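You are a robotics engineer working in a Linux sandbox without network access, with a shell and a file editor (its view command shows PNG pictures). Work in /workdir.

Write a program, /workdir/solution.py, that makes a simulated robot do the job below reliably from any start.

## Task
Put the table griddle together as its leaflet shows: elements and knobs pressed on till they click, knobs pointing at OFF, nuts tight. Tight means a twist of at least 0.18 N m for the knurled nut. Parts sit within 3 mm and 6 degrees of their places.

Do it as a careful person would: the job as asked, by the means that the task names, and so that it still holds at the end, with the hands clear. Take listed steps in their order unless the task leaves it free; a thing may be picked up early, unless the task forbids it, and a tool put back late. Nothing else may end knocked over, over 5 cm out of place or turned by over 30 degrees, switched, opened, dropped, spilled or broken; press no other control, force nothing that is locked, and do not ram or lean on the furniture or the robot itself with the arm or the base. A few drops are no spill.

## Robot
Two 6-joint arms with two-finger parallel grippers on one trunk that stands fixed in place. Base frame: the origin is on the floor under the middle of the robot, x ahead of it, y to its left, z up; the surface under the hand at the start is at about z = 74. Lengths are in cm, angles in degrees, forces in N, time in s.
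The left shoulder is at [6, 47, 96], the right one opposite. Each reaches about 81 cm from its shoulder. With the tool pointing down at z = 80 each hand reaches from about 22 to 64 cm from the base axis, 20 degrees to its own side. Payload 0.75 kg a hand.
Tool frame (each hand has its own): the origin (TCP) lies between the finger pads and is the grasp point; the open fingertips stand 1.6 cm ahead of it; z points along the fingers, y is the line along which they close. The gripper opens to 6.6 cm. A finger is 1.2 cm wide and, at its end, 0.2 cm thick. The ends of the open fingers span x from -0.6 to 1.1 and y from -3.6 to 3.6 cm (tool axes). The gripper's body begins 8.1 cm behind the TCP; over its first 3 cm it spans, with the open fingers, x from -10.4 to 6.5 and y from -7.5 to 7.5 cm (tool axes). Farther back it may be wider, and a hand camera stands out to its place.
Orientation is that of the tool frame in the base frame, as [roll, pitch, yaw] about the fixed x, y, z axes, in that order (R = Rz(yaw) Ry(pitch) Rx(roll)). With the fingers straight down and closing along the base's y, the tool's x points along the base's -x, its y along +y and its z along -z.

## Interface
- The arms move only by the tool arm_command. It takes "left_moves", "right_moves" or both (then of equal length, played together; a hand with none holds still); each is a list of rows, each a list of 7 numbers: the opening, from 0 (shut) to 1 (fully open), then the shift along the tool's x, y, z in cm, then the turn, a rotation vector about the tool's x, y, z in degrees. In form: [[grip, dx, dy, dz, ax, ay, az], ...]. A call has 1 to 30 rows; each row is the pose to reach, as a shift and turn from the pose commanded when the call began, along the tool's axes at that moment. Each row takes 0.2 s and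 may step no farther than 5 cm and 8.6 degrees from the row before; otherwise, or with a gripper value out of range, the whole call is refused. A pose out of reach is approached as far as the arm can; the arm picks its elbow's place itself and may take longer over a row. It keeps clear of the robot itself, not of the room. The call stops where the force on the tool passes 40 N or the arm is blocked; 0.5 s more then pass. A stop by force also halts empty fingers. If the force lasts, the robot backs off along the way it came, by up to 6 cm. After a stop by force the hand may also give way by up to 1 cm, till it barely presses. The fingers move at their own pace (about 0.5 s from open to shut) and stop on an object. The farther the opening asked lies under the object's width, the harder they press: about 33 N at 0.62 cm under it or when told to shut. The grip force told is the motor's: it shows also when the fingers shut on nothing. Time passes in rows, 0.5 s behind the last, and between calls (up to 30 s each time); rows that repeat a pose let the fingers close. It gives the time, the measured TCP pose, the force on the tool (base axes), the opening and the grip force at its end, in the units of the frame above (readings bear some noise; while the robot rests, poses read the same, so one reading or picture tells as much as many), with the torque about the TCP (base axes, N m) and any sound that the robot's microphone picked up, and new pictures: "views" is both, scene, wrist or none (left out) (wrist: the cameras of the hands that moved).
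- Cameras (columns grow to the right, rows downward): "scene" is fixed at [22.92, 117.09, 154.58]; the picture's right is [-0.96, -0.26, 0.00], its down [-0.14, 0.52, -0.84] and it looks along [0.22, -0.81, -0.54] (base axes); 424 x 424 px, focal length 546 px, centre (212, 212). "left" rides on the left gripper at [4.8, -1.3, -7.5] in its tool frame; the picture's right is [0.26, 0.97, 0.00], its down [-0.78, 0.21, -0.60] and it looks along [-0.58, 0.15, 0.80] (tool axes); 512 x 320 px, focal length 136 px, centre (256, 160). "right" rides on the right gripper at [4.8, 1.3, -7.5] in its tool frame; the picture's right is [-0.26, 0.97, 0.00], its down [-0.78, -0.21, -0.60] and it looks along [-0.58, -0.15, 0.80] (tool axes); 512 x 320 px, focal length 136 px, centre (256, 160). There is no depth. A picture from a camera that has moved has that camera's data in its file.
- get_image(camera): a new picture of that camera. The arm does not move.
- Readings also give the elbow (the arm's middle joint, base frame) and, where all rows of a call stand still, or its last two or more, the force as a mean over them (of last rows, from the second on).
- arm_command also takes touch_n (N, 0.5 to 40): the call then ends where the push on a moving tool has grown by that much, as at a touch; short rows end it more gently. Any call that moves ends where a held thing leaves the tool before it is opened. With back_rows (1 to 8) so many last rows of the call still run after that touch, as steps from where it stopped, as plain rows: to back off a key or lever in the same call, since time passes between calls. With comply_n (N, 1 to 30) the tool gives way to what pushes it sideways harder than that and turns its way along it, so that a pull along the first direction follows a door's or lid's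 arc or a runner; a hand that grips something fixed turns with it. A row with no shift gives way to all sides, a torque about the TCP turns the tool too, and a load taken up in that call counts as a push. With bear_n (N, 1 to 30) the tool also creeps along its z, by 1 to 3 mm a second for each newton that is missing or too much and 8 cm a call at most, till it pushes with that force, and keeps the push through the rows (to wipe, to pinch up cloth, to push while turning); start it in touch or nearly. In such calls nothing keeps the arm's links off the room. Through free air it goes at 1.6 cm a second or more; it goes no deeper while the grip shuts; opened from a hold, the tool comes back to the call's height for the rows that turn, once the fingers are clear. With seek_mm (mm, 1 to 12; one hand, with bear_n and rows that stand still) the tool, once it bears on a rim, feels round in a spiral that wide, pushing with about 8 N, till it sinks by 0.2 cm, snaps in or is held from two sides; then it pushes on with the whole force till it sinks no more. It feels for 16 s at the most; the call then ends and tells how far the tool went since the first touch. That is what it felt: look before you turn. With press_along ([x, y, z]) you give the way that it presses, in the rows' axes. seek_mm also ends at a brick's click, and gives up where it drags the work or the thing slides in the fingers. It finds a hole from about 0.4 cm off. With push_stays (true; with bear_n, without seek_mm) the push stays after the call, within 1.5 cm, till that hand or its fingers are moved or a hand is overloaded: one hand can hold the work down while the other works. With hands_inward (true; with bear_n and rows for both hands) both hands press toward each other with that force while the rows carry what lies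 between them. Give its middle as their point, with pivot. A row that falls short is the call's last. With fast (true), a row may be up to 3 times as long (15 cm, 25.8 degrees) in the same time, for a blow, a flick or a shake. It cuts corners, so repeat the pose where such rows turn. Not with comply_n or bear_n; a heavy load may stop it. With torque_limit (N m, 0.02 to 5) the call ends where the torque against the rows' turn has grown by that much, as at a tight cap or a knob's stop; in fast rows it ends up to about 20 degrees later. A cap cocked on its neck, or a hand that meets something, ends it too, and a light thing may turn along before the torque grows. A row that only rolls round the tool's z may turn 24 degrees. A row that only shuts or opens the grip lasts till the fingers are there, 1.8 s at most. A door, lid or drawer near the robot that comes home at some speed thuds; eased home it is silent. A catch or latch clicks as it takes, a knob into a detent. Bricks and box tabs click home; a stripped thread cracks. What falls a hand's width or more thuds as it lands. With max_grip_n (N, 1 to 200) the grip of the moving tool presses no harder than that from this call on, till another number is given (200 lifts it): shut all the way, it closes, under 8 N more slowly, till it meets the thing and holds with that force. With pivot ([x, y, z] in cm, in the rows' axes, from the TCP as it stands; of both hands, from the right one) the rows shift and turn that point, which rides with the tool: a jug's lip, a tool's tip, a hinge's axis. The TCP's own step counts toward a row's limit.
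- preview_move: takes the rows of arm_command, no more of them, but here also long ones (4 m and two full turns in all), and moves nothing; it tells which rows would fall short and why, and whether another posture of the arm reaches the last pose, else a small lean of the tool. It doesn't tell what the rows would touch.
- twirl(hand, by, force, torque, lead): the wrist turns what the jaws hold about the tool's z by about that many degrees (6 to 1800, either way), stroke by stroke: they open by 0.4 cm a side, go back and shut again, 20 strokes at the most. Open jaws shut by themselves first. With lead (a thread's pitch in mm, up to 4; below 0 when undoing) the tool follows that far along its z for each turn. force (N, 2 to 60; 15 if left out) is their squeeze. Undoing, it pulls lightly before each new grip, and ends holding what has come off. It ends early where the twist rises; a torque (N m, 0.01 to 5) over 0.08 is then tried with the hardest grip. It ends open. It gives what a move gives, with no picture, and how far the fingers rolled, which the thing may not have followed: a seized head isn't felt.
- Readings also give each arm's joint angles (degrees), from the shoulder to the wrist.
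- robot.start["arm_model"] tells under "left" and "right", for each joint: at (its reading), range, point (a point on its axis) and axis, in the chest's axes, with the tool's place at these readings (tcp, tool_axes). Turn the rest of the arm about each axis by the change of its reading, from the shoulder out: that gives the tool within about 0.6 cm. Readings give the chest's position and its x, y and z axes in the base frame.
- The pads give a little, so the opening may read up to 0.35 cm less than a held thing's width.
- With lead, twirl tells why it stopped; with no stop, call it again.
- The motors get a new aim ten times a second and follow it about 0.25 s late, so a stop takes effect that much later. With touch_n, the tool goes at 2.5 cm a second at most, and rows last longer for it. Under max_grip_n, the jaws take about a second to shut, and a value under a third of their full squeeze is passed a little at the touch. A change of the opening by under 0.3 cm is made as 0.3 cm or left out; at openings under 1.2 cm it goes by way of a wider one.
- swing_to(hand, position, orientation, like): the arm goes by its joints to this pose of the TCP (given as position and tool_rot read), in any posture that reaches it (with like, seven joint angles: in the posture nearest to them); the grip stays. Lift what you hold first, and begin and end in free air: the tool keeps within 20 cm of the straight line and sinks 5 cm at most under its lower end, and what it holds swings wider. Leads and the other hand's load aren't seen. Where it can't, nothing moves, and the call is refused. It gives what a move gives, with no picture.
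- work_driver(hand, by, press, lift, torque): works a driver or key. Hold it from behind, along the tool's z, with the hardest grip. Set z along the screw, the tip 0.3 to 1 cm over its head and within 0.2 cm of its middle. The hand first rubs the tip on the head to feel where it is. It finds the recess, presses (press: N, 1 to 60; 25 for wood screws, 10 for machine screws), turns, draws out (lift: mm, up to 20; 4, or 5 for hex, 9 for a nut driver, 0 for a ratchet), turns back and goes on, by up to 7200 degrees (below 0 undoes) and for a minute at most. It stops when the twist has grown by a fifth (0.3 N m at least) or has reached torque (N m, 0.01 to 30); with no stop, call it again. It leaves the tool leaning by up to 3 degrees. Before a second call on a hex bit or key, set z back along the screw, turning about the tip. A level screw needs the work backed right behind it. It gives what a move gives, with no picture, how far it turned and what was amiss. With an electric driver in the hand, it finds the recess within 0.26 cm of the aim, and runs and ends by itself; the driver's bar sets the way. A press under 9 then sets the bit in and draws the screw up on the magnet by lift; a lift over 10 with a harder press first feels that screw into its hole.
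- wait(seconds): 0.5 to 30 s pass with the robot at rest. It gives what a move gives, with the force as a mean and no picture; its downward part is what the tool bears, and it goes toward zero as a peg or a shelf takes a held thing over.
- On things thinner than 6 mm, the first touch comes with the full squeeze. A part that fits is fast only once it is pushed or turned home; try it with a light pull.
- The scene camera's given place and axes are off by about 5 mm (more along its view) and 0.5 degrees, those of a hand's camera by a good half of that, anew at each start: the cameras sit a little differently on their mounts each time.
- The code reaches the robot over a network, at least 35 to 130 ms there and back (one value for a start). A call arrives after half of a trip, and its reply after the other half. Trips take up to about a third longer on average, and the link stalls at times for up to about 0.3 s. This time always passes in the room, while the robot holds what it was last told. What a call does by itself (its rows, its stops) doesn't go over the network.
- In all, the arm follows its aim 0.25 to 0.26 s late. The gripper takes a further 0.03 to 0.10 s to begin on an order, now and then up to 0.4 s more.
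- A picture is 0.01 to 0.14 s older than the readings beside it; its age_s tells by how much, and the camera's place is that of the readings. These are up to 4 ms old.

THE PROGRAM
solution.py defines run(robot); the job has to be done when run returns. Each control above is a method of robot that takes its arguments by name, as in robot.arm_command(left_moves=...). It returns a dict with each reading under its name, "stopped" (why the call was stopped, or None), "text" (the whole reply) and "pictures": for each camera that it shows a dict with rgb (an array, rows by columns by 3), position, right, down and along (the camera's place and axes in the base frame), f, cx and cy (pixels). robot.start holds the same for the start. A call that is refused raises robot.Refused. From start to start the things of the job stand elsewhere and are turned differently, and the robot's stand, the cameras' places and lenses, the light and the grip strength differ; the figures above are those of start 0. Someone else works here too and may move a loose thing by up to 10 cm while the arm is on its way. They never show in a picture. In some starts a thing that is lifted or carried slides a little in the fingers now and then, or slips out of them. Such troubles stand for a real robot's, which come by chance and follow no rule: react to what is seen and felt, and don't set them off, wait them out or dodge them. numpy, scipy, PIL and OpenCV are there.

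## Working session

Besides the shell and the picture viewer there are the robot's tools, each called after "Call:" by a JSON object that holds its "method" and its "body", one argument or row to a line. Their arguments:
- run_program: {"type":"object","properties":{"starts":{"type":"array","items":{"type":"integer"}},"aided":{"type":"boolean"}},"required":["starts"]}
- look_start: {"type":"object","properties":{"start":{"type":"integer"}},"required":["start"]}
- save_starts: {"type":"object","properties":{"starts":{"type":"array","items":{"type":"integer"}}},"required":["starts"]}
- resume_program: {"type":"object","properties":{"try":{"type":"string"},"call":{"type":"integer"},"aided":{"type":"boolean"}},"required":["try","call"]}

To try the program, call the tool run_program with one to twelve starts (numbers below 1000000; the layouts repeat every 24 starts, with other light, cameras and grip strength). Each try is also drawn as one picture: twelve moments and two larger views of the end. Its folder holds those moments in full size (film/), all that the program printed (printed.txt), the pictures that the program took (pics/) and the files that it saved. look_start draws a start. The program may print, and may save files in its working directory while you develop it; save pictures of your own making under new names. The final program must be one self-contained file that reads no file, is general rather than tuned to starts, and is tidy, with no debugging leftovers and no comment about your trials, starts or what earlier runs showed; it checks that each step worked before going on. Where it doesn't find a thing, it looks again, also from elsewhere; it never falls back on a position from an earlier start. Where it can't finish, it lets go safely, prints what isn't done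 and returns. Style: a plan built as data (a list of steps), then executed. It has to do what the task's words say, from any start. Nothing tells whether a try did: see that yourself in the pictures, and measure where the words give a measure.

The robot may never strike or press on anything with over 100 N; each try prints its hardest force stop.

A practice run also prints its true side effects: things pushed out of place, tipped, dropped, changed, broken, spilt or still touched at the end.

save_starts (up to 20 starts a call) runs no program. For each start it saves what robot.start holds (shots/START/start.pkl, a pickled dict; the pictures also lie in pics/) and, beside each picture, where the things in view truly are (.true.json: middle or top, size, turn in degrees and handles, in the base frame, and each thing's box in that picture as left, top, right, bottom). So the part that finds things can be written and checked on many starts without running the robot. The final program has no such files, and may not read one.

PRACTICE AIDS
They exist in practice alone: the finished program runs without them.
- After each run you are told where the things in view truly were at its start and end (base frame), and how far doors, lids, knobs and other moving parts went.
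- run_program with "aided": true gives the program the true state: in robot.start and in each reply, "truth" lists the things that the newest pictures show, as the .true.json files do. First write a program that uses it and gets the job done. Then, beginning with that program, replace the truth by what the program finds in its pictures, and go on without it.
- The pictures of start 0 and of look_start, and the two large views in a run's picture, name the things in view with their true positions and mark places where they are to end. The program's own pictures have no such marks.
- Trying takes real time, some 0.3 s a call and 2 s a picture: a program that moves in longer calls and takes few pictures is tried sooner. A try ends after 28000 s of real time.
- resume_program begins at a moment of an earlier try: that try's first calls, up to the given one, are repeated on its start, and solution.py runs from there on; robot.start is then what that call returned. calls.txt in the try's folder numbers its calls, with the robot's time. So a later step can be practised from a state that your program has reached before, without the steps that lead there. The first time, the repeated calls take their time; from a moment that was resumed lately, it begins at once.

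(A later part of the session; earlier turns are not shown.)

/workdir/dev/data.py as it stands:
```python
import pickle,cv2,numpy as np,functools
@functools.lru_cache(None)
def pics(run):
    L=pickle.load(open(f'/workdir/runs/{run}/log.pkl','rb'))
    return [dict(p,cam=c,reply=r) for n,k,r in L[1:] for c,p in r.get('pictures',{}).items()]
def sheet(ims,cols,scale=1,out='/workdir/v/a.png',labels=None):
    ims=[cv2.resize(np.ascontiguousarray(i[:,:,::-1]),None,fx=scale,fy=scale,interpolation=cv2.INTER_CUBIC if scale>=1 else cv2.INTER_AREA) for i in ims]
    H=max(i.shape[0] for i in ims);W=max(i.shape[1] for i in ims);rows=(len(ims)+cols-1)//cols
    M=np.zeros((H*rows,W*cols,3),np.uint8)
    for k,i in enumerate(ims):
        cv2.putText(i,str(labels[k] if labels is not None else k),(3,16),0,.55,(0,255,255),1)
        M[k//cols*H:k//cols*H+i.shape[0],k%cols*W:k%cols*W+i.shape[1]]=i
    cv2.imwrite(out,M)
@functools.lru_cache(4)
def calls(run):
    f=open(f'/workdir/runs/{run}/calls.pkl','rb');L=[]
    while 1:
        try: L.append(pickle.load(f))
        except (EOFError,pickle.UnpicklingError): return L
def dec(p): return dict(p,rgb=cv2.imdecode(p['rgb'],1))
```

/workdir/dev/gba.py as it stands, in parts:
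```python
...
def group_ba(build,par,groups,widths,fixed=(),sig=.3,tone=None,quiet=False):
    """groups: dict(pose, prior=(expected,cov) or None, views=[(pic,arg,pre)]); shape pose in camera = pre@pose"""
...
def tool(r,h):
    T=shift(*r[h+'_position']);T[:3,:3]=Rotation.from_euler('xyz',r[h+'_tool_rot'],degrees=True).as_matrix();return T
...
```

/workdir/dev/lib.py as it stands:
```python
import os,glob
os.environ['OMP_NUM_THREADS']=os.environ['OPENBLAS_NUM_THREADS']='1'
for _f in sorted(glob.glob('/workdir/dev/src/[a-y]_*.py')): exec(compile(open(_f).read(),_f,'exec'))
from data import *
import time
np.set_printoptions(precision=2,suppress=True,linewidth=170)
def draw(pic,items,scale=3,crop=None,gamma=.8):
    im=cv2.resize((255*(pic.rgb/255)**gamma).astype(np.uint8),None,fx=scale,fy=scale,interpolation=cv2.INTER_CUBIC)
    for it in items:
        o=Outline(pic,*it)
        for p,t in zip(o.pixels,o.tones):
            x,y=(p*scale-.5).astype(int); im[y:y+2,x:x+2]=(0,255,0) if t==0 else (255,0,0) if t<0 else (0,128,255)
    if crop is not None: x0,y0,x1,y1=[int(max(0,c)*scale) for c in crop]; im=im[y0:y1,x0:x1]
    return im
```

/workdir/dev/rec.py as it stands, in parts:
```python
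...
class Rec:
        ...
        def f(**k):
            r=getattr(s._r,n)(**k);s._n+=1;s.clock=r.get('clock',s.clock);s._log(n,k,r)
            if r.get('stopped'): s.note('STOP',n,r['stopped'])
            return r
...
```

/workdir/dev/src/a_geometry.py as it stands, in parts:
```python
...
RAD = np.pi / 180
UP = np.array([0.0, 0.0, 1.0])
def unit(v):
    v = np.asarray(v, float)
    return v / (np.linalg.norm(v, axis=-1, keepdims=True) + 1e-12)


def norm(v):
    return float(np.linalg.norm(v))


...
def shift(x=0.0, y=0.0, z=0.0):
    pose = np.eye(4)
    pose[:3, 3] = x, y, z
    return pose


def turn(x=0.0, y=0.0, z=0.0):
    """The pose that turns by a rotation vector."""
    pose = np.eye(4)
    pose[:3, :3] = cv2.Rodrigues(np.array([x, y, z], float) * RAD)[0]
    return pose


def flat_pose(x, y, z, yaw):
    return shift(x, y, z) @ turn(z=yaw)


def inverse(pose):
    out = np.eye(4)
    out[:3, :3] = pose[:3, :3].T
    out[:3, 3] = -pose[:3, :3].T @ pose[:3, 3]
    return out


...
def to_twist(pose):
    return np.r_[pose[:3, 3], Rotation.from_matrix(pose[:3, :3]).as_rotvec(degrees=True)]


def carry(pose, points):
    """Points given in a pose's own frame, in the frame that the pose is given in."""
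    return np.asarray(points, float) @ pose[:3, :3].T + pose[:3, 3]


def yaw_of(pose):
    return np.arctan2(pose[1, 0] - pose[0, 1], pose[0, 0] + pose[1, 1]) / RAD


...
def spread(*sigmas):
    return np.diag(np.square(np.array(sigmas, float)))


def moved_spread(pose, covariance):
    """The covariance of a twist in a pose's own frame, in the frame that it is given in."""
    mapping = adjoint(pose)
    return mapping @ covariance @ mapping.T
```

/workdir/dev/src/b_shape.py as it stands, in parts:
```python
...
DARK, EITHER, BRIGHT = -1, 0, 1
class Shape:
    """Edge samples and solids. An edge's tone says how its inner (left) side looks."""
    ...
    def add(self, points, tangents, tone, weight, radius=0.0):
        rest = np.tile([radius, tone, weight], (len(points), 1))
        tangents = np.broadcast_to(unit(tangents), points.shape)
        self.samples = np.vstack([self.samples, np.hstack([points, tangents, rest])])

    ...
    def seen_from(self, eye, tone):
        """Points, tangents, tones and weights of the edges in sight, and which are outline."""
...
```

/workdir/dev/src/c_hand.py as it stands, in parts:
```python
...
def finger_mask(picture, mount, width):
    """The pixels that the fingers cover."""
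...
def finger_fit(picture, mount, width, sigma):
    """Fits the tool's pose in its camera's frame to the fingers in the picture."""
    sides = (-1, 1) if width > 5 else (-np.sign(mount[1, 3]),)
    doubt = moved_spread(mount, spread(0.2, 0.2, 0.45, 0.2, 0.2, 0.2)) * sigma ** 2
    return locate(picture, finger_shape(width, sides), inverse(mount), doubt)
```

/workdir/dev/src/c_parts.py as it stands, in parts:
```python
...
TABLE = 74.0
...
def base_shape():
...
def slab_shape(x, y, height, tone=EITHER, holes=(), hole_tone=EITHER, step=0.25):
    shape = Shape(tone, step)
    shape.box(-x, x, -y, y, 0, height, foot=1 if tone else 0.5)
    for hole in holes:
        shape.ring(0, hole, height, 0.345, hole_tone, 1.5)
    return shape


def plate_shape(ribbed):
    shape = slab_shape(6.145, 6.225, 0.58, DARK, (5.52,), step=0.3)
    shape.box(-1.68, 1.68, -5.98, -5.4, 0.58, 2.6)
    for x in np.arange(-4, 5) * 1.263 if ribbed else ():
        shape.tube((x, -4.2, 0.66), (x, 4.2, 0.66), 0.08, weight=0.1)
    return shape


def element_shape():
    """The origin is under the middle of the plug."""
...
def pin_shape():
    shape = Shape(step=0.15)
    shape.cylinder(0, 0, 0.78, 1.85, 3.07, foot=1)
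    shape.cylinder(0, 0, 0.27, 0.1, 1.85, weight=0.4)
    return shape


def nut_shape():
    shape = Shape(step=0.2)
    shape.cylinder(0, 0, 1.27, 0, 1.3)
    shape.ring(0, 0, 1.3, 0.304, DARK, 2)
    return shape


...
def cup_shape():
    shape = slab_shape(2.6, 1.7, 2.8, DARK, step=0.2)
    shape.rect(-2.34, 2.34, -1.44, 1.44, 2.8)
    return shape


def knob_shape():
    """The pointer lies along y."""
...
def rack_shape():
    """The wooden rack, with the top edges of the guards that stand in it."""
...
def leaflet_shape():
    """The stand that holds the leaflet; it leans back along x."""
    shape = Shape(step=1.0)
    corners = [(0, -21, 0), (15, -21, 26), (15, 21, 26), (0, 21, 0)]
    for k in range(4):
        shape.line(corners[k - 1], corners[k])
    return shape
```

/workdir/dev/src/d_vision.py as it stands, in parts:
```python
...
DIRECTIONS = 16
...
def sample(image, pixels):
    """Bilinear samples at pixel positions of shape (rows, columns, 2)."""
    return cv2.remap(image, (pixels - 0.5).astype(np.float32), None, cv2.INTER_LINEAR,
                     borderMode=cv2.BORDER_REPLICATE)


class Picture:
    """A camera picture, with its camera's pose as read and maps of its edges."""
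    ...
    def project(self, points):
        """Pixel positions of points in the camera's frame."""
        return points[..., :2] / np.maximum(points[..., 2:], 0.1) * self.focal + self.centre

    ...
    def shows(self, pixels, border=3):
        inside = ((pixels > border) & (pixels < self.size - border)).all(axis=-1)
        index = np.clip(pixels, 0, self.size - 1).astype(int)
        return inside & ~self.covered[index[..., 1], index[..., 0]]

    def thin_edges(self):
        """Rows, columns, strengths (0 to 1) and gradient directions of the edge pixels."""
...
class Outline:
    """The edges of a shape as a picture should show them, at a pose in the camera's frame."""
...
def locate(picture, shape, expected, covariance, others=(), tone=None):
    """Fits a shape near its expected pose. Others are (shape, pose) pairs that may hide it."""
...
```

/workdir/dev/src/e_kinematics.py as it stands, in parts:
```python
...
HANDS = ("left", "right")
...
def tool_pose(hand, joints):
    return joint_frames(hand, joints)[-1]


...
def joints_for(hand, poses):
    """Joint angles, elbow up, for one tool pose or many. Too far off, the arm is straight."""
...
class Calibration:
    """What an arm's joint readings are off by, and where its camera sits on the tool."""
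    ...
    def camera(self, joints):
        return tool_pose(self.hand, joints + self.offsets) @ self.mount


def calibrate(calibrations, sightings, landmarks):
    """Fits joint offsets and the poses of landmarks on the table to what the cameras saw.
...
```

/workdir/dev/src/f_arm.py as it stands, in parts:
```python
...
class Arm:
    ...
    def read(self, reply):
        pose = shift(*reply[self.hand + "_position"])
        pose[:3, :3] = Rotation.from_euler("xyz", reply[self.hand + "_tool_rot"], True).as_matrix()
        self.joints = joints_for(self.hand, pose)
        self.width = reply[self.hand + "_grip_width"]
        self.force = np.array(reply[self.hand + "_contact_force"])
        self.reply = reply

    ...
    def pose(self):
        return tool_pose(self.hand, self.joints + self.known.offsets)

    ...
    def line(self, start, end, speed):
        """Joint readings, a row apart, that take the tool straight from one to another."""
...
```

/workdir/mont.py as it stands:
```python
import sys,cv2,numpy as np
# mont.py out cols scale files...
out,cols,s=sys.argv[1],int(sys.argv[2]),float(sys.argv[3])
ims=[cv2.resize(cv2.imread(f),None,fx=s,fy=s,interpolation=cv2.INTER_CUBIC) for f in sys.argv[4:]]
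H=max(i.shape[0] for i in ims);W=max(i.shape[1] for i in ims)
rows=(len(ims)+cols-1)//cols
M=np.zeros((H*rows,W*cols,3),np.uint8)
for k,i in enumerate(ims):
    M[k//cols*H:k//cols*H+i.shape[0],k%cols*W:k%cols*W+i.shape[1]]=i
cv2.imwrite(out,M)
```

```bash
cd /workdir/dev; cat >> src/d_vision.py <<'E'


def tint(picture, shape, pose):
    """How much brighter, redder and less blue a thing is than what lies around it."""
    if shape.cylinders:
        x, y, radius, z0, z1 = shape.cylinders[0]
        low, high = np.array([x - radius, y - radius, z0]), np.array([x + radius, y + radius, z1])
    else:
        low, high = shape.boxes[0]
    parts = np.array(list(itertools.product((0.3, 0.43, 0.57, 0.7), (0.3, 0.5, 0.7), (0.9,))))
    inner = picture.project(carry(pose, low + parts * (high - low)))
    outer = cv2.convexHull(picture.project(carry(pose, shape.samples[:, :3])).astype(np.float32))[:, 0]
    outer = outer + 5 * unit(outer - inner.mean(axis=0))
    colours = [np.median(sample(picture.rgb, pixels[None, picture.shows(pixels)])[0], axis=0)
               if picture.shows(pixels).any() else np.zeros(3) for pixels in (inner, outer)]
    red, green, blue = np.log((colours[0] + 8) / (colours[1] + 8))
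    return np.array([green, red - green, green - blue])


class TopView:
    """The edges in some pictures, laid onto level planes over the table, to search for things."""

    def __init__(self, pictures, cell=0.4, low=(14, -66), high=(100, 66)):
        self.pictures, self.cell, self.low = pictures, cell, np.array(low, float)
        axes = [np.arange(a, b, cell) for a, b in zip(low, high)]
        self.grid = np.stack(np.meshgrid(*axes, [TABLE], indexing="ij"), axis=-1)[:, :, 0]
        self.layers = {}

    @staticmethod
    def sharpness(picture, points):
        """A weight that grows with the pixels that a level patch takes up."""
        ahead = carry(inverse(picture.pose), points)
        density = picture.focal ** 2 * (picture.pose[2, 3] - points[..., 2]) / ahead[..., 2] ** 3
        pixels = picture.project(ahead)
        return np.clip(density, 0, 60) ** 2 * (picture.shows(pixels) & (ahead[..., 2] > 1))

    def layer(self, height):
        """Edge strength by the way along the edge, first bright side left, then either side."""
        if height not in self.layers:
            size = self.grid.shape[:2]
            stack = np.zeros((DIRECTIONS * 3 // 2, *size), np.float32)
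            total = sum(self.sharpness(p, self.grid[::2, ::2] + height * UP) for p in self.pictures)
            total = cv2.resize(total.astype(np.float32), size[::-1]) + 1
            for picture in self.pictures:
                rows, cols, strength, angle = picture.thin_edges()
                pixels = np.c_[cols, rows] + 0.5
                rays = picture.rays([pixels, pixels + np.c_[-np.sin(angle), np.cos(angle)]])
                rays = rays @ picture.pose[:3, :3].T
                drop = TABLE + height - picture.pose[2, 3]
                points, ends = picture.pose[:3, 3] + rays * drop / np.minimum(rays[..., 2:], -0.01)
                cells = np.round((points[:, :2] - self.low) / self.cell).astype(int)
                keep = ((cells >= 0) & (cells < size)).all(axis=1)
                along = (ends - points)[keep]
                amount = (strength[keep] * self.sharpness(picture, points[keep])
                          * np.linalg.norm(along, axis=1) * 2.5 / self.cell)
                angle = np.arctan2(along[:, 1], along[:, 0])
                nearest = np.round(angle / (2 * np.pi) * DIRECTIONS).astype(int)
                for way in (nearest - 1, nearest, nearest + 1):
                    match = np.cos(angle - way * 2 * np.pi / DIRECTIONS) ** 8
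                    np.add.at(stack, (way % DIRECTIONS, *cells[keep].T), amount * match)
            for way in range(DIRECTIONS):
                stack[way] = np.minimum(cv2.GaussianBlur(stack[way], (5, 5), 1.0) / total, 0.9)
            half = DIRECTIONS // 2
            stack[DIRECTIONS:] = np.maximum(stack[:half], stack[half:DIRECTIONS])
            self.layers[height] = (stack * 255).astype(np.uint8)
        return self.layers[height]

    def scores(self, shape, posture, most=70):
        """How well a shape, turned and raised by the posture, matches at each cell."""
        eye = carry(inverse(posture), 1e3 * UP)
        points, tangents, tones, weights = shape.seen_from(eye, shape.tone)
        points, tangents = carry(posture, points), tangents @ posture[:3, :3].T
        weights = np.cumsum(weights * (np.abs(tangents[:, 2]) < 0.5))
        size, total = self.grid.shape[:2], np.zeros(self.grid.shape[:2], np.uint16)
        for k in np.searchsorted(weights, (np.arange(most) + 0.5) / most * weights[-1]):
            angle = np.arctan2(tangents[k, 1], tangents[k, 0]) + np.pi * (tones[k] < 0)
            way = round(angle / (2 * np.pi) * DIRECTIONS) % DIRECTIONS
            way = DIRECTIONS + way % (DIRECTIONS // 2) if tones[k] == EITHER else way
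            steps = np.round(points[k, :2] / self.cell).astype(int)
            source, target = (tuple(slice(max(s, 0), max(n + min(s, 0), 0))
                                    for s, n in zip(sign * steps, size)) for sign in (1, -1))
            total[target] += self.layer(round(points[k, 2] / 0.65) * 0.65)[way][source]
        return total / (255 * most)

    def guesses(self, shape, period, posture=np.eye(4)):
        """Likely poses of a shape that looks the same after a turn by period, the best first."""
        radius = np.linalg.norm(carry(posture, shape.samples[:, :3])[:, :2], axis=1).max()
        turns = int(period * RAD * radius / (1.8 * self.cell)) + 1
        yaws = np.arange(turns) * period / turns
        scores = np.array([self.scores(shape, turn(z=yaw) @ posture) for yaw in yaws], np.float32)
        best, choice = scores.max(axis=0), scores.argmax(axis=0)
        peaks = np.argwhere((best == cv2.dilate(best, np.ones((7, 7)))) & (best > 0.08))
        for cell in sorted(map(tuple, peaks), key=lambda cell: -best[cell]):
            yield flat_pose(*self.grid[cell], yaws[choice[cell]]) @ posture, best[cell]
E
cat > det.py <<'E'
from gba import *
import sys
SH={'base':(base_shape(),360,1),'rack':(rack_shape(),360,1),'plate':(plate_shape(0),90,2),'element':(element_shape(),360,2),'handle':(slab_shape(1.7,4.8,1.4,DARK,(-3.2,0,3.2)),180,2),'cup':(cup_shape(),180,1),
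'block':(slab_shape(1.38,3.2,2.1,EITHER,(-2,2),DARK),180,1),'rest':(slab_shape(3.5,.7,1.17,step=.2),180,2),'knob':(knob_shape(),360,3),'pin':(pin_shape(),0,2),'nut':(nut_shape(),0,2)}
def load(run):
    L=calls(run);cal={};P=[];q={};w={}
    for n,k,r in L:
        for h in HANDS:
            if h+'_position' in r: q[h]=joints_for(h,tool(r,h));w[h]=r[h+'_grip_width']
        for h,p in r.get('pictures',{}).items():
            pic=Picture(dec(p));pic.hand=h
            if h in q: pic.joints=q[h];pic.width=w[h]
            P.append(pic)
    for h in HANDS:
        F=[p for p in P if p.hand==h and p.width>6];m=inverse(tool_pose(h,F[0].joints))@F[0].pose
        fs=[finger_fit(p,m,p.width,1.2) for p in F];cal[h]=Calibration(h,inverse(max(fs,key=lambda f:f.quality).pose))
        for p in P:
            if p.hand==h: p.maps={};p.covered=finger_mask(p,cal[h].mount,p.width)
    return L[0][2]['truth'],cal,P
def best_views(P,shape,T,n):
    pts=carry(T,shape.samples[::max(1,len(shape.samples)//30),:3]);sc=[np.mean(TopView.sharpness(p,pts)**.25) for p in P]
    return [P[i] for i in np.argsort(sc)[::-1][:n]]
if __name__=='__main__':
  for s in sys.argv[1:]:
    t=time.time();truth,cal,P=load('007_start'+s);base=SH['base'][0];B=flat_pose(*truth[0]['centre'][:2],74,truth[0]['yaw'])
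    out=[]
    for p in [p for p in P if p.hand=='scene']:
        g=next(TopView([p],1.).guesses(base,360));fs=[locate(p,base,inverse(p.pose)@g[0]@turn(z=a),spread(1,1,.5,.5,.5,3)) for a in (0,180)];f=max(fs,key=lambda f:f.quality)
        out.append((round(float(g[1]),2),[round(f.quality,2) for f in fs],to_twist(inverse(B)@p.pose@f.pose)[[0,1,5]].round(1)))
    print(s,out,round(time.time()-t,1))
E
python det.py 24 1 2 3 4 5 6 7 8 9 10 11
```

```text
24 [(0.58, [0.76, 0.39], array([0.2, 0.7, 0.2])), (0.57, [0.69, 0.45], array([0.2, 0.7, 0.2]))] 2.1
1 [(0.52, [0.62, 0.35], array([-0.4,  0.3, -0.1])), (0.62, [0.74, 0.42], array([-0.4,  0.3, -0.2]))] 2.1
2 [(0.59, [0.75, 0.43], array([-0.4,  0. , -0.3])), (0.44, [0.22, 0.23], array([-39. , -10.3, -94.2]))] 2.1
3 [(0.6, [0.75, 0.42], array([ 0.3,  0.5, -0.3])), (0.61, [0.75, 0.42], array([ 0.3,  0.5, -0.3]))] 1.7
4 [(0.57, [0.73, 0.41], array([ 0.2, -0.4, -0.1])), (0.48, [0.2, 0.21], array([-35.9, -16.8, -88.3]))] 1.8
5 [(0.51, [0.2, 0.19], array([ 37.8,  -9.2, -93.5])), (0.49, [0.19, 0.18], array([ 37.8,  -9.8, -96.2]))] 1.9
6 [(0.58, [0.72, 0.41], array([-0.1,  0.8, -0.2])), (0.57, [0.72, 0.41], array([-0.1,  0.8, -0.2]))] 1.7
7 [(0.57, [0.64, 0.32], array([ 0.2, -0.6,  0.1])), (0.59, [0.67, 0.33], array([ 0.1, -0.6,  0. ]))] 2.0
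8 [(0.51, [0.71, 0.4], array([-0. , -0.4,  0.7])), (0.48, [0.64, 0.36], array([-0.1, -0.4,  0.7]))] 2.0
9 [(0.58, [0.7, 0.39], array([-0.5,  0.2, -0.1])), (0.6, [0.74, 0.4], array([-0.5,  0.2, -0.1]))] 1.7
10 [(0.56, [0.77, 0.44], array([-0.1,  0.4,  0.2])), (0.49, [0.34, 0.39], array([ -10.9,   27.6, -108.6]))] 2.1
11 [(0.54, [0.63, 0.37], array([ 0.5, -1.9,  0.5])), (0.59, [0.72, 0.39], array([ 0.4, -1.9,  0.5]))] 2.0
```

```bash
cd /workdir/dev; python - <<'E'
s=open('src/d_vision.py').read()
s=s.replace("""            self.layers[height] = (stack * 255).astype(np.uint8)
""","""            for plane in stack:
                plane -= np.minimum(0.8 * cv2.blur(plane, (11, 11)), plane)
            self.layers[height] = (stack * 255).astype(np.uint8)
""")
open('src/d_vision.py','w').write(s)
E
cat > det2.py <<'E'
from det import *
NAME={'plate':'plate','element':'element','handle':'handle','cup':'cup','rest':'rest','pin':'pin','nut':'nut'}
R=[]
for s in sys.argv[1:]:
    t=time.time();truth,cal,P=load('007_start'+s);base=SH['base'][0];B=flat_pose(*truth[0]['centre'][:2],74,truth[0]['yaw'])
    p=[p for p in P if p.hand=='scene'][0]
    f=max((locate(p,base,inverse(p.pose)@g[0],spread(1,1,.5,.5,.5,3)) for g in itertools.islice(TopView([p],1.).guesses(base,360),4)),key=lambda f:f.quality)
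    T=p.pose@f.pose;L=[flat_pose(*T[:2,3],74,yaw_of(T))];P=[p for p in P if p.hand!='scene' and p.width<2];msg=[]
    for sg in (1,.25):
        sight=[]
        for p in P:
            p.pose=cal[p.hand].camera(p.joints);e=inverse(p.pose)@L[0]
            if Outline(p,base,e).share<.3: continue
            f=locate(p,base,e,moved_spread(inverse(e)@inverse(cal[p.hand].mount)@shift(0,0,-10),spread(.9,.9,.6,2.5,2.5,3))*sg**2);p.maps={}
            if f.quality>.6: sight.append((p.hand,p.joints,0,f))
        mis=calibrate(cal,sight,L);msg+=[[sum(x[0]==h for x in sight) for h in HANDS],np.percentile(mis,[50,100]).round(1)]
    print(s,*msg,*[c.offsets.round(1) for c in cal.values()],to_twist(inverse(B)@L[0])[[0,1,5]],round(time.time()-t,1))
    for p in P: p.pose=cal[p.hand].camera(p.joints)
    tv=TopView(P);found=[(base,L[0])]
    for n,(sh,per,cnt) in list(SH.items())[1:]:
        rs=[]
        for g,sc in tv.guesses(sh,per):
            if any(np.all(np.abs(carry(inverse(T),g[:3,3])[:2]-(o.samples[:,:2].max(0)+o.samples[:,:2].min(0))/2)<np.ptp(o.samples[:,:2],axis=0)/2+.5) for o,T in found+[(sh,r[4]) for r in rs if r[1]>.6]): continue
            fs=[]
            for p in best_views(P,sh,g,2):
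                f=max((locate(p,sh,inverse(p.pose)@g@turn(z=a),spread(.35,.35,.1,.2,.2,4 if n in('plate','rack') else 10)) for a in ((0,90,180,270) if n=='plate' else (0,))),key=lambda f:f.quality);fs.append((f.quality,tint(p,sh,f.pose),p.pose@f.pose));p.maps={'thin':p.thin_edges()}
            rs.append((sc,np.mean([f[0] for f in fs]),fs[0][1],fs[1][1],fs[0][2],norm((fs[0][2]-fs[1][2])[:3,3])))
            if len(rs)>=cnt+4: break
        o=np.argsort([-r[1] for r in rs]);found+=[(sh,rs[i][4]) for i in o[:cnt]]
        R.append((s,n,cnt,rs,truth))
    X=np.stack(np.meshgrid(np.arange(90,18,-.2),np.arange(62,-62,-.2),[75],indexing='ij'),-1)[:,:,0];W=np.array([TopView.sharpness(p,X) for p in P],np.float32).argmax(0);im=np.zeros((*W.shape,3),np.uint8)
    for i,p in enumerate(P): im[W==i]=sample(p.rgb,p.project(carry(inverse(p.pose),X)))[W==i]
    for sh,T in found[1:]:
        q=carry(T,sh.samples[::2,:3]);im[np.clip((90-q[:,0])/.2,0,359).astype(int),np.clip((62-q[:,1])/.2,0,619).astype(int)]=(0,255,0)
    cv2.imwrite(f'../v/top{s}.png',im[...,::-1]);print(round(time.time()-t,1))
pickle.dump(R,open(f'det_{sys.argv[1]}.pkl','wb'))
E
(python det2.py 24 1 2 3 4 5 > o1 2>&1 & python det2.py 6 7 8 9 10 11 > o2 2>&1; wait; cat o1 o2); cd ..; python mont.py v/a.png 3 0.85 v/top{24,1,2,3,4,5,6,7,8,9,10,11}.png
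```

```text
24 [6, 7] [1.3 2.3] [9, 7] [0.8 1.8] [-0.1 -0.2  0.  -1.9 -2.1 -6.8] [ 0.   0.   0.2 -2.2  0.7  0.8] [ 0.75  0.19 -0.55] 4.7
15.0
1 [6, 7] [1.3 3.3] [9, 8] [1.2 2.2] [ 0.6 -0.  -0.4 -2.2  2.5  4.9] [-0.1 -0.   0.   0.1  2.5 -1.8] [-0.18  0.71  0.16] 4.4
15.3
2 [7, 8] [1.1 2.8] [7, 9] [1.  1.9] [-1.   0.1 -0.2  3.6  2.6  0.3] [-1.7 -0.3  0.2  5.4  1.5 -0.3] [-0.47 -0.64 -0.1 ] 4.4
14.5
3 [8, 8] [1.4 2.8] [8, 8] [1.3 2.2] [ 1.4 -0.1  0.1 -2.6  1.9 -1.6] [-0.7 -0.2 -0.   2.7 -0.5  1.6] [ 0.36 -0.03 -0.09] 4.5
16.9
Traceback (most recent call last):
  File "/workdir/dev/det2.py", line 16, in <module>
    mis=calibrate(cal,sight,L);msg+=[[sum(x[0]==h for x in sight) for h in HANDS],np.percentile(mis,[50,100]).round(1)]
                                                                                  ~~~~~~~~~~~~~^^^^^^^^^^^^^^
IndexError: index -1 is out of bounds for axis 0 with size 0
6 [8, 8] [1.4 2.3] [8, 7] [1.  1.8] [-0.2  0.2 -0.4 -0.5 -0.3 -2.8] [ 0.5 -0.1  0.3 -2.2 -0.   2.3] [ 0.34 -0.07 -0.7 ] 4.8
16.2
7 [8, 8] [1.2 2.2] [8, 8] [1.1 2.2] [-1.   0.1 -0.3  0.7 -1.6  0.6] [ 0.4  0.2 -0.3 -2.9  1.2 -1.6] [ 0.65  0.09 -0.64] 4.4
15.0
8 [9, 8] [0.9 1.6] [8, 8] [0.9 1.4] [-0.1  0.3 -0.6  0.6  1.5 -0.4] [ 0.7  0.  -0.1 -1.1 -0.1 -2.6] [-0.09 -0.22  0.68] 4.2
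14.3
9 [9, 7] [1.  1.6] [9, 7] [0.9 1.3] [-0.6 -0.1  0.2  1.  -0.9 -1.2] [-0.6 -0.  -0.1  1.   1.   3.8] [ 0.2  -0.09 -0.47] 3.8
14.0
10 [8, 8] [1.2 1.9] [6, 9] [1.1 1.8] [ 1.  -0.1  0.3  1.4  3.  -1.5] [ 1.6  0.2 -0.4 -0.4 -3.4  2.5] [-1.18 -0.35  1.12] 4.7
14.8
11 [6, 9] [1.4 2.4] [6, 9] [0.9 1.4] [-0.1  0.  -0.3  1.1  0.5  2.3] [-0.6 -0.4  0.4  2.4 -1.4  0.9] [-0.32  0.12  0.42] 4.5
16.9[ WARN:0@0.040] global loadsave.cpp:275 findDecoder imread_('v/top4.png'): can't open/read file: check file path/integrity
Traceback (most recent call last):
  File "/workdir/mont.py", line 4, in <module>
    ims=[cv2.resize(cv2.imread(f),None,fx=s,fy=s,interpolation=cv2.INTER_CUBIC) for f in sys.argv[4:]]
         ~~~~~~~~~~^^^^^^^^^^^^^^^^^^^^^^^^^^^^^^^^^^^^^^^^^^^^^^^^^^^^^^^^^^^^
cv2.error: OpenCV(4.12.0) /io/opencv/modules/imgproc/src/resize.cpp:4208: error: (-215:Assertion failed) !ssize.empty() in function 'resize'
```

View /workdir/v/a.png

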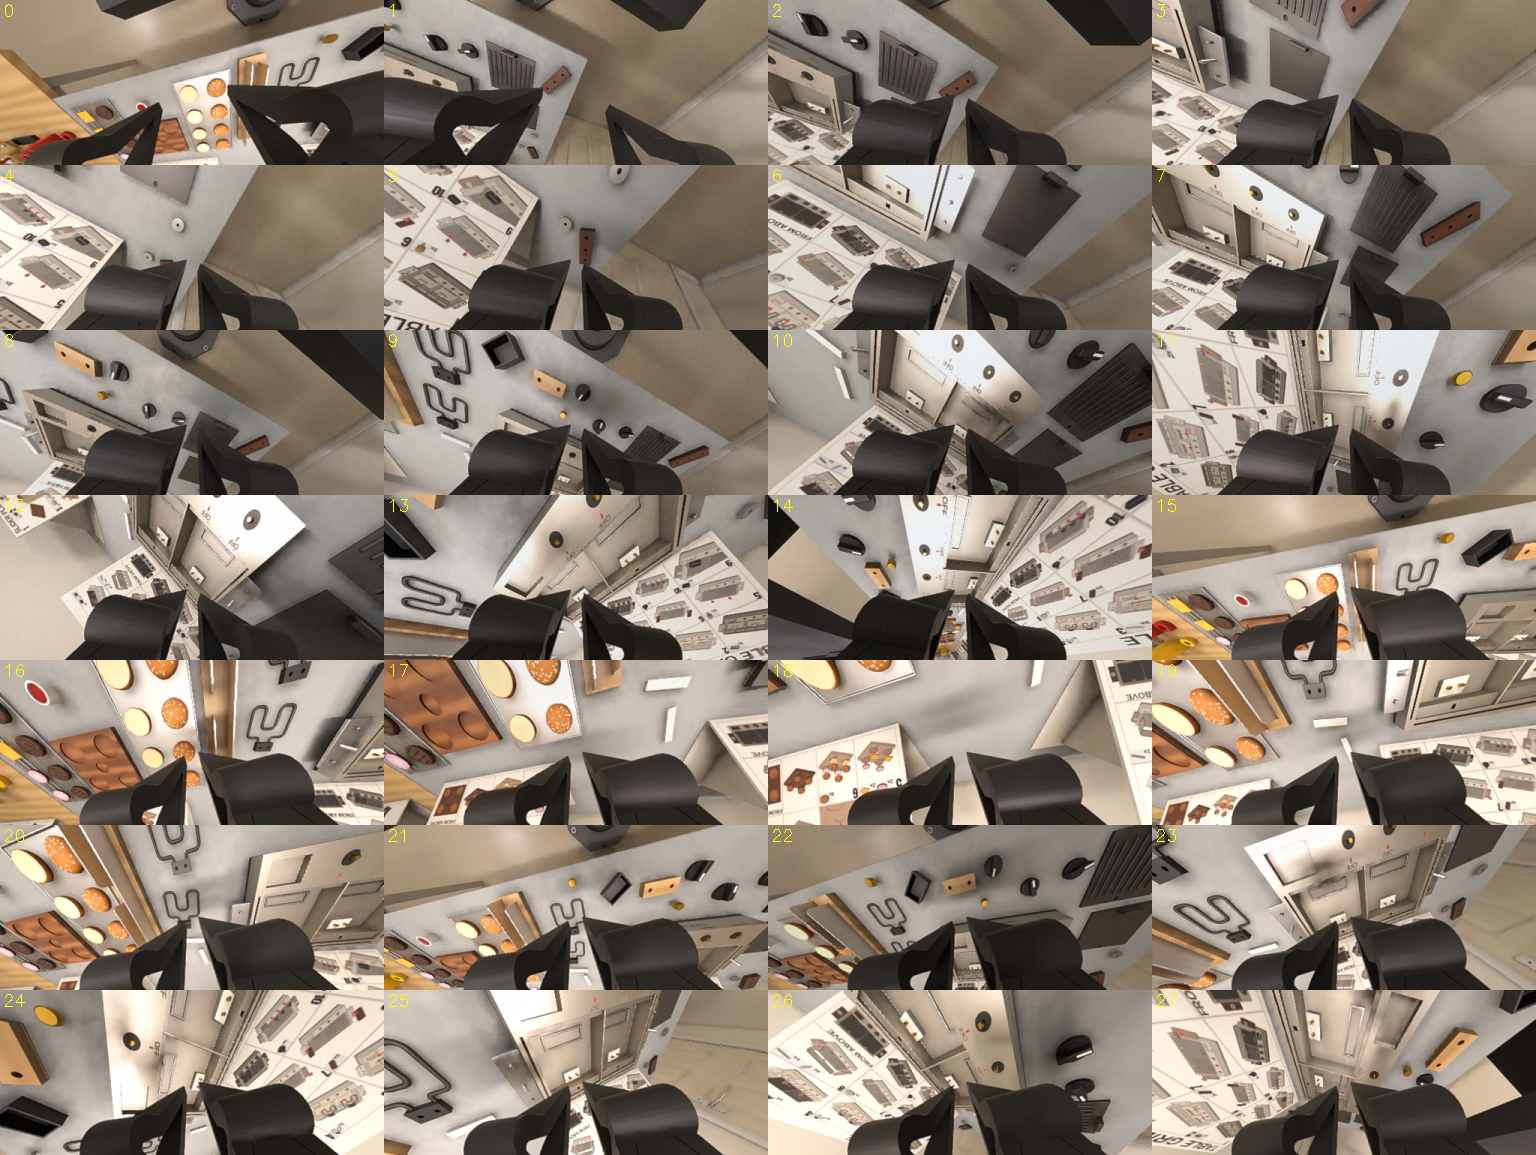

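```bash
cd /workdir/dev; cat > t.py <<'E'
from det import *
base=SH['base'][0]
for cell in (.6,.8):
  out=[];t=time.time()
  for s in range(24):
    r=pickle.load(open(f'../shots/{s}/start.pkl','rb'));import json;tr=json.load(open(f'../shots/{s}/pics/000_scene.true.json'))['things'][0];B=flat_pose(*tr['centre'][:2],74,tr['yaw'])
    p=Picture(r['pictures']['scene']);G=list(itertools.islice(TopView([p],cell,(20,-50),(95,50)).guesses(base,360),30))
    out.append(next((f'{i}:{g[1]/G[i==0][1]:.1f}'+('R' if abs(yaw_of(inverse(B)@g[0]))>20 else '') for i,g in enumerate(G) if norm((g[0]-B)[:2,3])<2.5),'-'))
  print(cell,*out,time.time()-t)
E
python t.py; sed -i 's/TopView(\[p\],1.)/TopView([p],.6,(20,-50),(95,50))/' det2.py; (python det2.py 24 1 2 > o1 2>&1 & python det2.py 3 4 5 > o2 2>&1; wait; tail -4 o2); cd ..; python mont.py v/a.png 3 0.85 v/top{24,1,2,3,4,5,6,7,8,9,10,11}.png
```

```text
0.6 0:1.2 0:1.1 0:1.2 0:1.1 0:1.1 0:1.4 0:1.2 0:1.3 0:1.3 0:1.3 0:1.2 0:1.2 - 15:0.9R 0:1.1 0:1.4 0:1.5 0:1.3 0:1.2 0:1.3 0:1.3 0:1.1 0:1.2 0:1.4 12.863532066345215
0.8 0:1.1 0:1.1 0:1.1 0:1.1 0:1.0 0:1.2 0:1.1 0:1.2 0:1.2 0:1.2 0:1.1 - 0:1.2 12:0.8R 0:1.3 0:1.2 0:1.4 0:1.3 0:1.2 0:1.3 0:1.2 0:1.1 0:1.2 0:1.2 9.555436372756958
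4 [8, 7] [1.9 4.9] [9, 8] [1.5 2.7] [ 1.3 -0.1 -0.3 -4.4 -0.8  2.6] [-1.9 -0.3 -0.3  3.7  2.1 -1.2] [ 0.36  0.29 -0.31] 3.9
13.0
5 [7, 7] [1.1 1.9] [7, 8] [1.  1.7] [ 0.1 -0.1  0.  -1.1 -1.8  0.2] [-1.5 -0.  -0.2  2.8  0.4  2.1] [ 0.27  0.27 -0.45] 4.1
14.4
```

View /workdir/v/a.png

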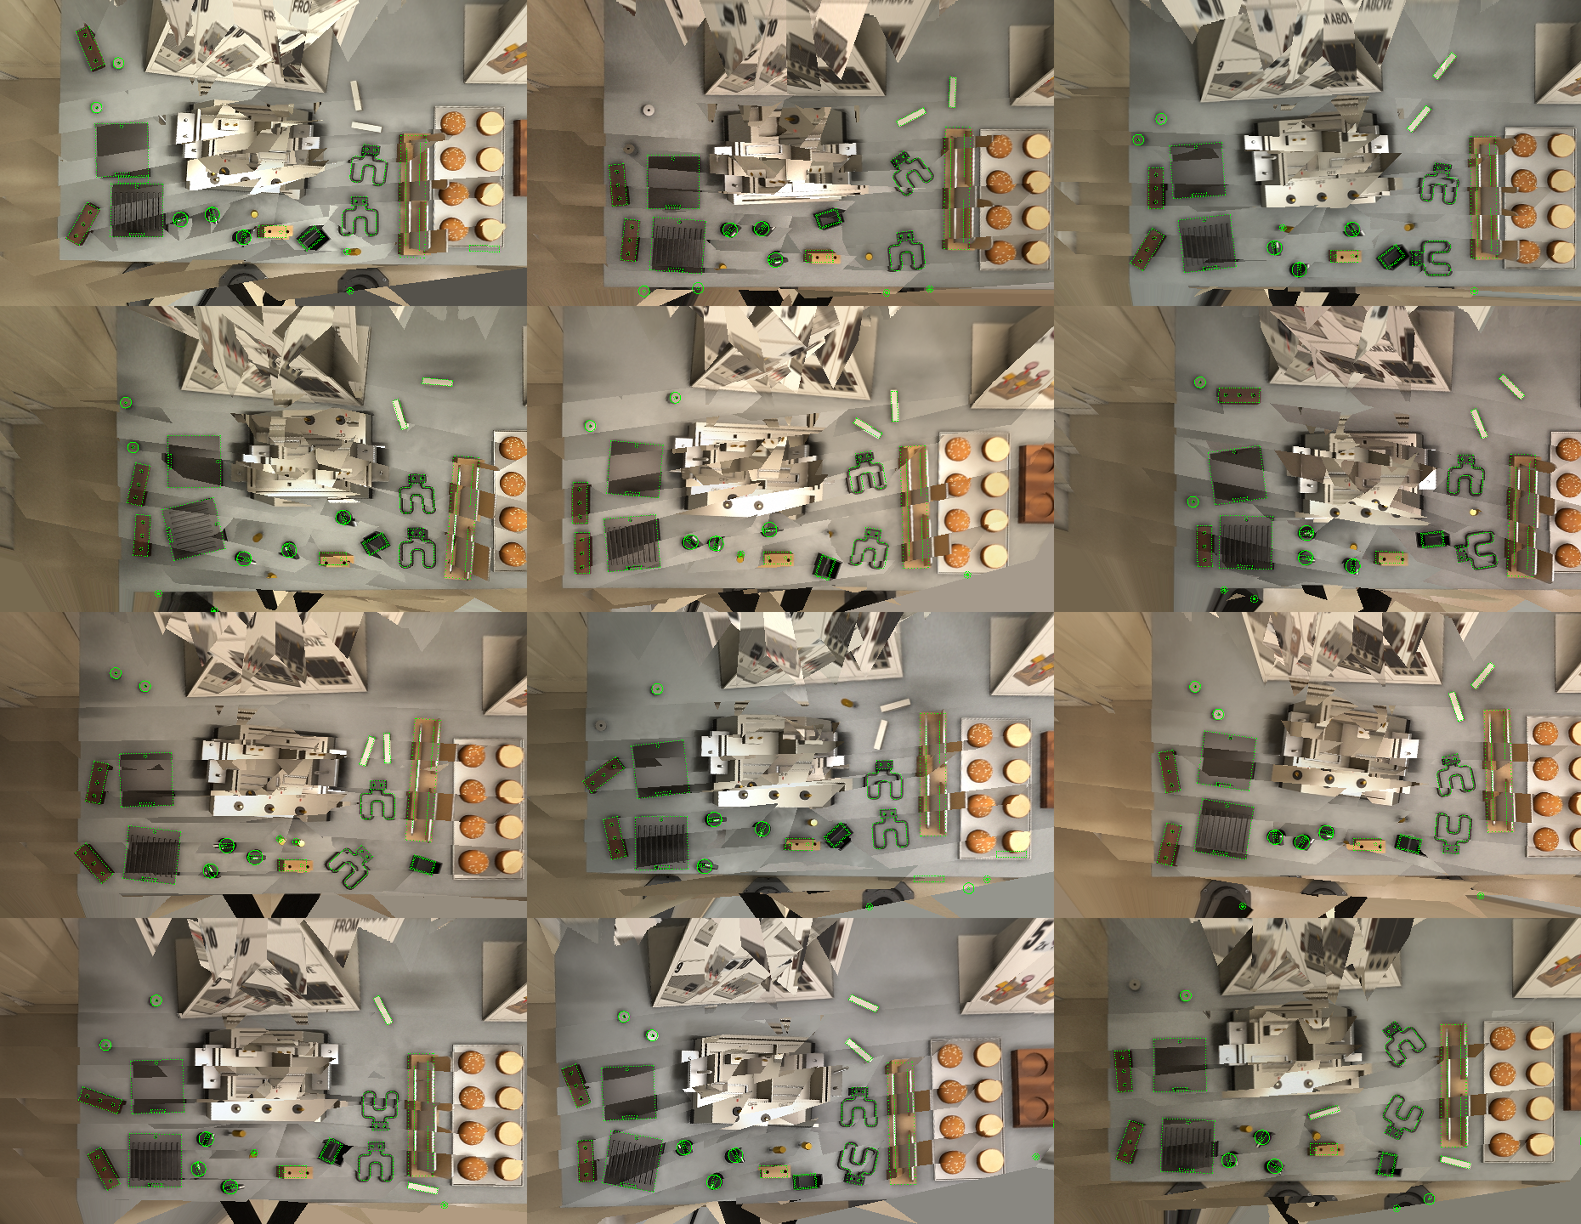

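```bash
cd /workdir/dev; python - <<'E'
s=open('src/d_vision.py').read()
s=s.replace('''    def guesses(self, shape, period, posture=np.eye(4)):
        """Likely poses of a shape that looks the same after a turn by period, the best first."""''','''    def guesses(self, shape, span, posture=np.eye(4)):
        """Likely poses of a shape that is turned by half the span at most, the best first."""''')
s=s.replace("turns = int(period * RAD","turns = int(span * RAD").replace("yaws = np.arange(turns) * period / turns","yaws = (np.arange(turns) - turns // 2) * span / turns")
open('src/d_vision.py','w').write(s)
E
cat >> src/c_parts.py <<'E'


def table_shape():
    """The table's front edge and left end, from the corner where they meet."""
    shape = Shape(step=1.0)
    shape.line((0, 0, 0), (0, -80, 0))
    shape.line((50, 0, 0), (0, 0, 0))
    return shape
E
cat > det3.py <<'E'
from det import *
def prep(s):
    truth,cal,P=load('007_start'+s);base=SH['base'][0];L=[flat_pose(*truth[0]['centre'][:2],74,truth[0]['yaw'])];P=[p for p in P if p.hand!='scene' and p.width<2]
    for sg in (1,.25):
        sight=[]
        for p in P:
            p.pose=cal[p.hand].camera(p.joints);e=inverse(p.pose)@L[0]
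            if Outline(p,base,e).share<.3: continue
            f=locate(p,base,e,moved_spread(inverse(e)@inverse(cal[p.hand].mount)@shift(0,0,-10),spread(.9,.9,.6,2.5,2.5,3))*sg**2);p.maps={}
            if f.quality>.6: sight.append((p.hand,p.joints,0,f))
        calibrate(cal,sight,L)
    for p in P: p.pose=cal[p.hand].camera(p.joints)
    return truth,P,L[0]
def leaf(d,a=0):
    g=NS(d);shape=Shape(step=1.);c=[(0,-g.w,0),(g.d,-g.w,g.h),(g.d,g.w,g.h),(0,g.w,0)]
    for k in range(4): shape.line(c[k-1],c[k])
    return shape
if __name__=='__main__':
  G=[];par=dict(w=21,d=15,h=26)
  for s in sys.argv[1:]:
    truth,P,B=prep(s);t=time.time();tv=TopView(P,.8,(10,-66),(100,75));T=list(itertools.islice(tv.guesses(table_shape(),24),2));Lf=list(itertools.islice(tv.guesses(leaflet_shape(),24),2))
    print(s,T[0][0][:2,3],round(yaw_of(T[0][0])),np.round([T[0][1],T[1][1]],2),(Lf[0][0]-T[0][0])[:2,3],round(yaw_of(Lf[0][0])),np.round([Lf[0][1],Lf[1][1]],2),(B-T[0][0])[:2,3],round(time.time()-t,1))
    for p in P:
        e=inverse(p.pose)@Lf[0][0]
        if Outline(p,leaf(par),e).share>.35 and len(G)<14: f=locate(p,leaf(par),e,spread(.5,.5,.1,.2,.2,1));p.maps={};G.append(dict(pose=f.pose,prior=(e,spread(.5,.5,.1,.2,.2,1)),views=[(p,0)]))
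  print(group_ba(leaf,par,G,[5,4,3,2,1,1],sig=2))
E
(python det3.py 24 1 2 3 4 5 > o1 2>&1 & python det3.py 6 7 8 9 10 11 > o2 2>&1; wait; cat o1 o2)
```

```text
24 [29.2 49.2] -1 [0.52 0.38] [ -0.8 -21.6] 0 [0.36 0.36] [ 25.55 -45.46] 0.6
1 [22.  44.4] 0 [0.52 0.48] [  0.  -66.4] 0 [0.38 0.38] [ 31.4  -43.11] 0.7
2 [21.2 44.4] 1 [0.43 0.39] [  0.8 -49.6] 0 [0.32 0.32] [ 31.13 -44.47] 0.6
3 [22.8 34.8] 0 [0.47 0.36] [  0.  -42.4] 0 [0.34 0.34] [ 31.93 -46.04] 0.9
4 [23.6 54. ] 0 [0.54 0.4 ] [ -0.8 -65.6] 0 [0.33 0.32] [ 27.88 -43.56] 0.6
5 [23.6 34. ] 0 [0.48 0.41] [ -0.8 -64. ] -3 [0.38 0.36] [ 26.37 -44.47] 0.6
q 0.44166461707115207 rms 0.5719173850848465
w=21.498,d=15.374?,h=26.091
[0.51 0.59 0.18 0.2  0.53 0.44 0.58 0.46 0.29 0.48 0.58 0.29 0.61]
6 [22.8 44.4] 0 [0.52 0.46] [ -0.8 -29.6] 3 [0.39 0.38] [ 29.01 -46.33] 0.9
7 [29.2 49.2] -1 [0.5  0.39] [ -1.6 -70.4] 0 [0.36 0.35] [ 25.49 -45.05] 1.0
8 [27.6 39.6] 0 [0.52 0.38] [  0.  -50.4] 0 [0.31 0.3 ] [ 29.1  -45.88] 0.7
9 [22.8 44.4] 0 [0.51 0.43] [  0.  -47.2] 0 [0.37 0.36] [ 30.31 -45.  ] 0.6
10 [22.  54.8] 1 [0.45 0.35] [  0.  -21.6] 0 [0.31 0.3 ] [ 29.11 -45.81] 0.6
11 [28.4 50. ] 0 [0.45 0.38] [ -5.6 -83.2] 9 [0.31 0.3 ] [ 30.02 -43.78] 0.6
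q 0.4141051989566221 rms 0.539335225881702
w=20.703?,d=14.631?,h=26.100?
[0.4  0.15 0.52 0.63 0.49 0.43 0.52 0.17]
```

```bash
cd /workdir/dev; cat > det4.py <<'E'
from det3 import *
SH['rest']=(slab_shape(3.5,.7,1.17,step=.2),180,2);r=SH['rest'][0].samples;r[r[:,2]>1.16,7]=BRIGHT
R=[];G=[];par=dict(w=21,d=15,h=26)
for s in sys.argv[1:]:
    truth,P,B=prep(s);t=time.time();tv=TopView(P,.8,(10,-66),(100,75));TC=next(tv.guesses(table_shape(),24))[0];Lf=list(itertools.islice((g for g in tv.guesses(leaflet_shape(),24) if g[0][0,3]>B[0,3]+11),2))
    print(s,(Lf[0][0]-TC)[:2,3],round(yaw_of(Lf[0][0])),np.round([Lf[0][1],Lf[1][1]],2),end=' ')
    tv=TopView(P);found=[(SH['base'][0],B),(leaflet_shape(),Lf[0][0])];ymin=-99
    for n,(sh,per,cnt) in list(SH.items())[1:]:
        rs=[]
        for rank,(g,sc) in enumerate(tv.guesses(sh,per)):
            if g[0,3]<TC[0,3]+1 or g[1,3]>TC[1,3]-1 or g[1,3]<ymin or g[0,3]>TC[0,3]+58: continue
            if any(np.all(np.abs(carry(inverse(T),g[:3,3])[:2]-(o.samples[:,:2].max(0)+o.samples[:,:2].min(0))/2)<np.ptp(o.samples[:,:2],axis=0)/2+.5) for o,T in found+[(sh,r[4]) for r in rs if r[1]>.5]): continue
            fs=[];V=best_views(P,sh,g,2)
            if n=='pin' and tint(V[0],sh,inverse(V[0].pose)@g)[2]<.2: continue
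            for p in V:
                f=max((locate(p,sh,inverse(p.pose)@g@turn(z=a),spread(.35,.35,.1,.2,.2,4 if n in('plate','rack') else 10)) for a in ((0,90,180,270) if n=='plate' else (0,))),key=lambda f:f.quality);fs.append((f.quality,tint(p,sh,f.pose),p.pose@f.pose));p.maps={'thin':p.thin_edges()}
            rs.append((sc,np.mean([f[0] for f in fs]),fs[0][1],fs[1][1],fs[0][2],norm((fs[0][2]-fs[1][2])[:3,3])))
            if len(rs)>=cnt+4: break
        o=np.argsort([-r[1] for r in rs]);found+=[(sh,rs[i][4]) for i in o[:cnt]]
        if n=='rack': ymin=found[-1][1][1,3]-5
        if n=='block': print((found[-1][1]-TC)[:2,3],round(yaw_of(found[-1][1]),1))
        R.append((s,n,cnt,rs,truth))
pickle.dump(R,open(f'det_{sys.argv[1]}.pkl','wb'))
E
rm det_*.pkl; (python det4.py 24 1 2 3 4 5 > o1 2>&1 & python det4.py 6 7 8 9 10 11 > o2 2>&1; wait; cat o1 o2); cat > t.py <<'E'
from lib import *
R=sum((pickle.load(open(f,'rb')) for f in glob.glob('det_*.pkl')),[])
for name in dict.fromkeys(r[1] for r in R):
    T=[];F=[];miss=0;rk=0
    for s,n,cnt,rs,truth in R:
        if n!=name: continue
        o=np.argsort([-r[1] for r in rs]);T+=[rs[i] for i in o[:cnt]];F+=[rs[i] for i in o[cnt:]];rk=max(rk,*o[:cnt])
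        for t in truth:
            if name in t['name'] and min(norm(rs[i][4][:2,3]-t['centre'][:2]) for i in o[:cnt])>(5.5 if n=='element' else 2.2): miss+=1
    t=np.array([x for r in T for x in r[2:4]]);print(name,'miss',miss,'rank',rk,'sc',round(float(min(r[0] for r in T)),2),'q',np.sort([r[1] for r in T])[:3],'false',np.sort([r[1] for r in F])[-3:],'d',round(max(r[5] for r in T),2),t.min(0),t.max(0))
E
python t.py
```

```text
24 [ 42.4 -42.4] -6 [0.22 0.2 ] [  6.26 -51.3 ] -0.8
1 [ 46.4 -45.6] 0 [0.23 0.15] [  7.66 -51.2 ] 0.1
2 [ 46.4 -37.6] 3 [0.22 0.15] [  8.55 -50.66] 0.1
3 [ 47.2 -32.8] -6 [0.21 0.21] [  7.66 -51.2 ] 0.2
4 [ 46.4 -54.4] -6 [0.23 0.19] [  7.15 -50.86] -0.5
5 [ 48.8 -32. ] 0 [0.25 0.25] [  7.22 -50.88] -0.5
6 [ 48.8 -47.2] 0 [0.23 0.18] [  7.6  -51.37] -0.4
7 [ 45.6 -54.4] 3 [0.23 0.16] [  6.16 -51.2 ] -0.6
8 [ 47.2 -47.2] -3 [0.22 0.19] [  7.73 -51.24] 0.1
9 [ 45.6 -44.8] 3 [0.19 0.14] [  7.48 -51.29] -0.4
10 [ 48.8 -43.2] 3 [0.23 0.2 ] [  8.32 -50.82] 1.6
11 [ 45.6 -48.8] 3 [0.22 0.15] [  7.21 -51.44] 0.0
rack miss 0 rank 2 sc 0.26 q [0.52 0.57 0.57] false [0.4  0.4  0.41] d 0.74 [-0.72 -0.13  0.04] [0.13 0.24 0.3 ]
plate miss 0 rank 1 sc 0.36 q [0.62 0.72 0.73] false [0.45 0.48 0.53] d 0.3 [-1.46  0.02 -0.02] [-0.21  0.12  0.1 ]
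element miss 0 rank 1 sc 0.42 q [0.77 0.82 0.83] false [0.43 0.46 0.46] d 0.27 [-0.91  0.01 -0.02] [-0.21  0.05  0.04]
handle miss 0 rank 2 sc 0.26 q [0.67 0.71 0.73] false [0.43 0.43 0.43] d 0.36 [-0.91  0.25  0.12] [-0.44  0.4   0.29]
cup miss 0 rank 0 sc 0.36 q [0.68 0.71 0.71] false [0.37 0.38 0.41] d 0.76 [-2.64 -0.08 -0.04] [-0.39  0.05  0.06]
block miss 0 rank 0 sc 0.29 q [0.77 0.78 0.8 ] false [0.41 0.42 0.43] d 0.39 [-0.03  0.19  0.27] [0.19 0.28 0.39]
rest miss 0 rank 2 sc 0.36 q [0.69 0.7  0.73] false [0.48 0.49 0.49] d 0.25 [ 0.32 -0.05 -0.01] [0.77 0.06 0.08]
knob miss 0 rank 2 sc 0.24 q [0.29 0.64 0.69] false [0.35 0.35 0.37] d 0.76 [-1.69 -0.01 -0.03] [0.1  0.1  0.07]
pin miss 0 rank 1 sc 0.18 q [0.61 0.62 0.64] false [0.36 0.38 0.45] d 0.31 [-0.59 -0.09 -0.06] [0.7  0.33 1.18]
nut miss 0 rank 1 sc 0.1 q [0.39 0.5  0.56] false [0.4  0.42 0.43] d 1.21 [-1.1  -0.01 -0.02] [0.43 0.08 0.13]
```

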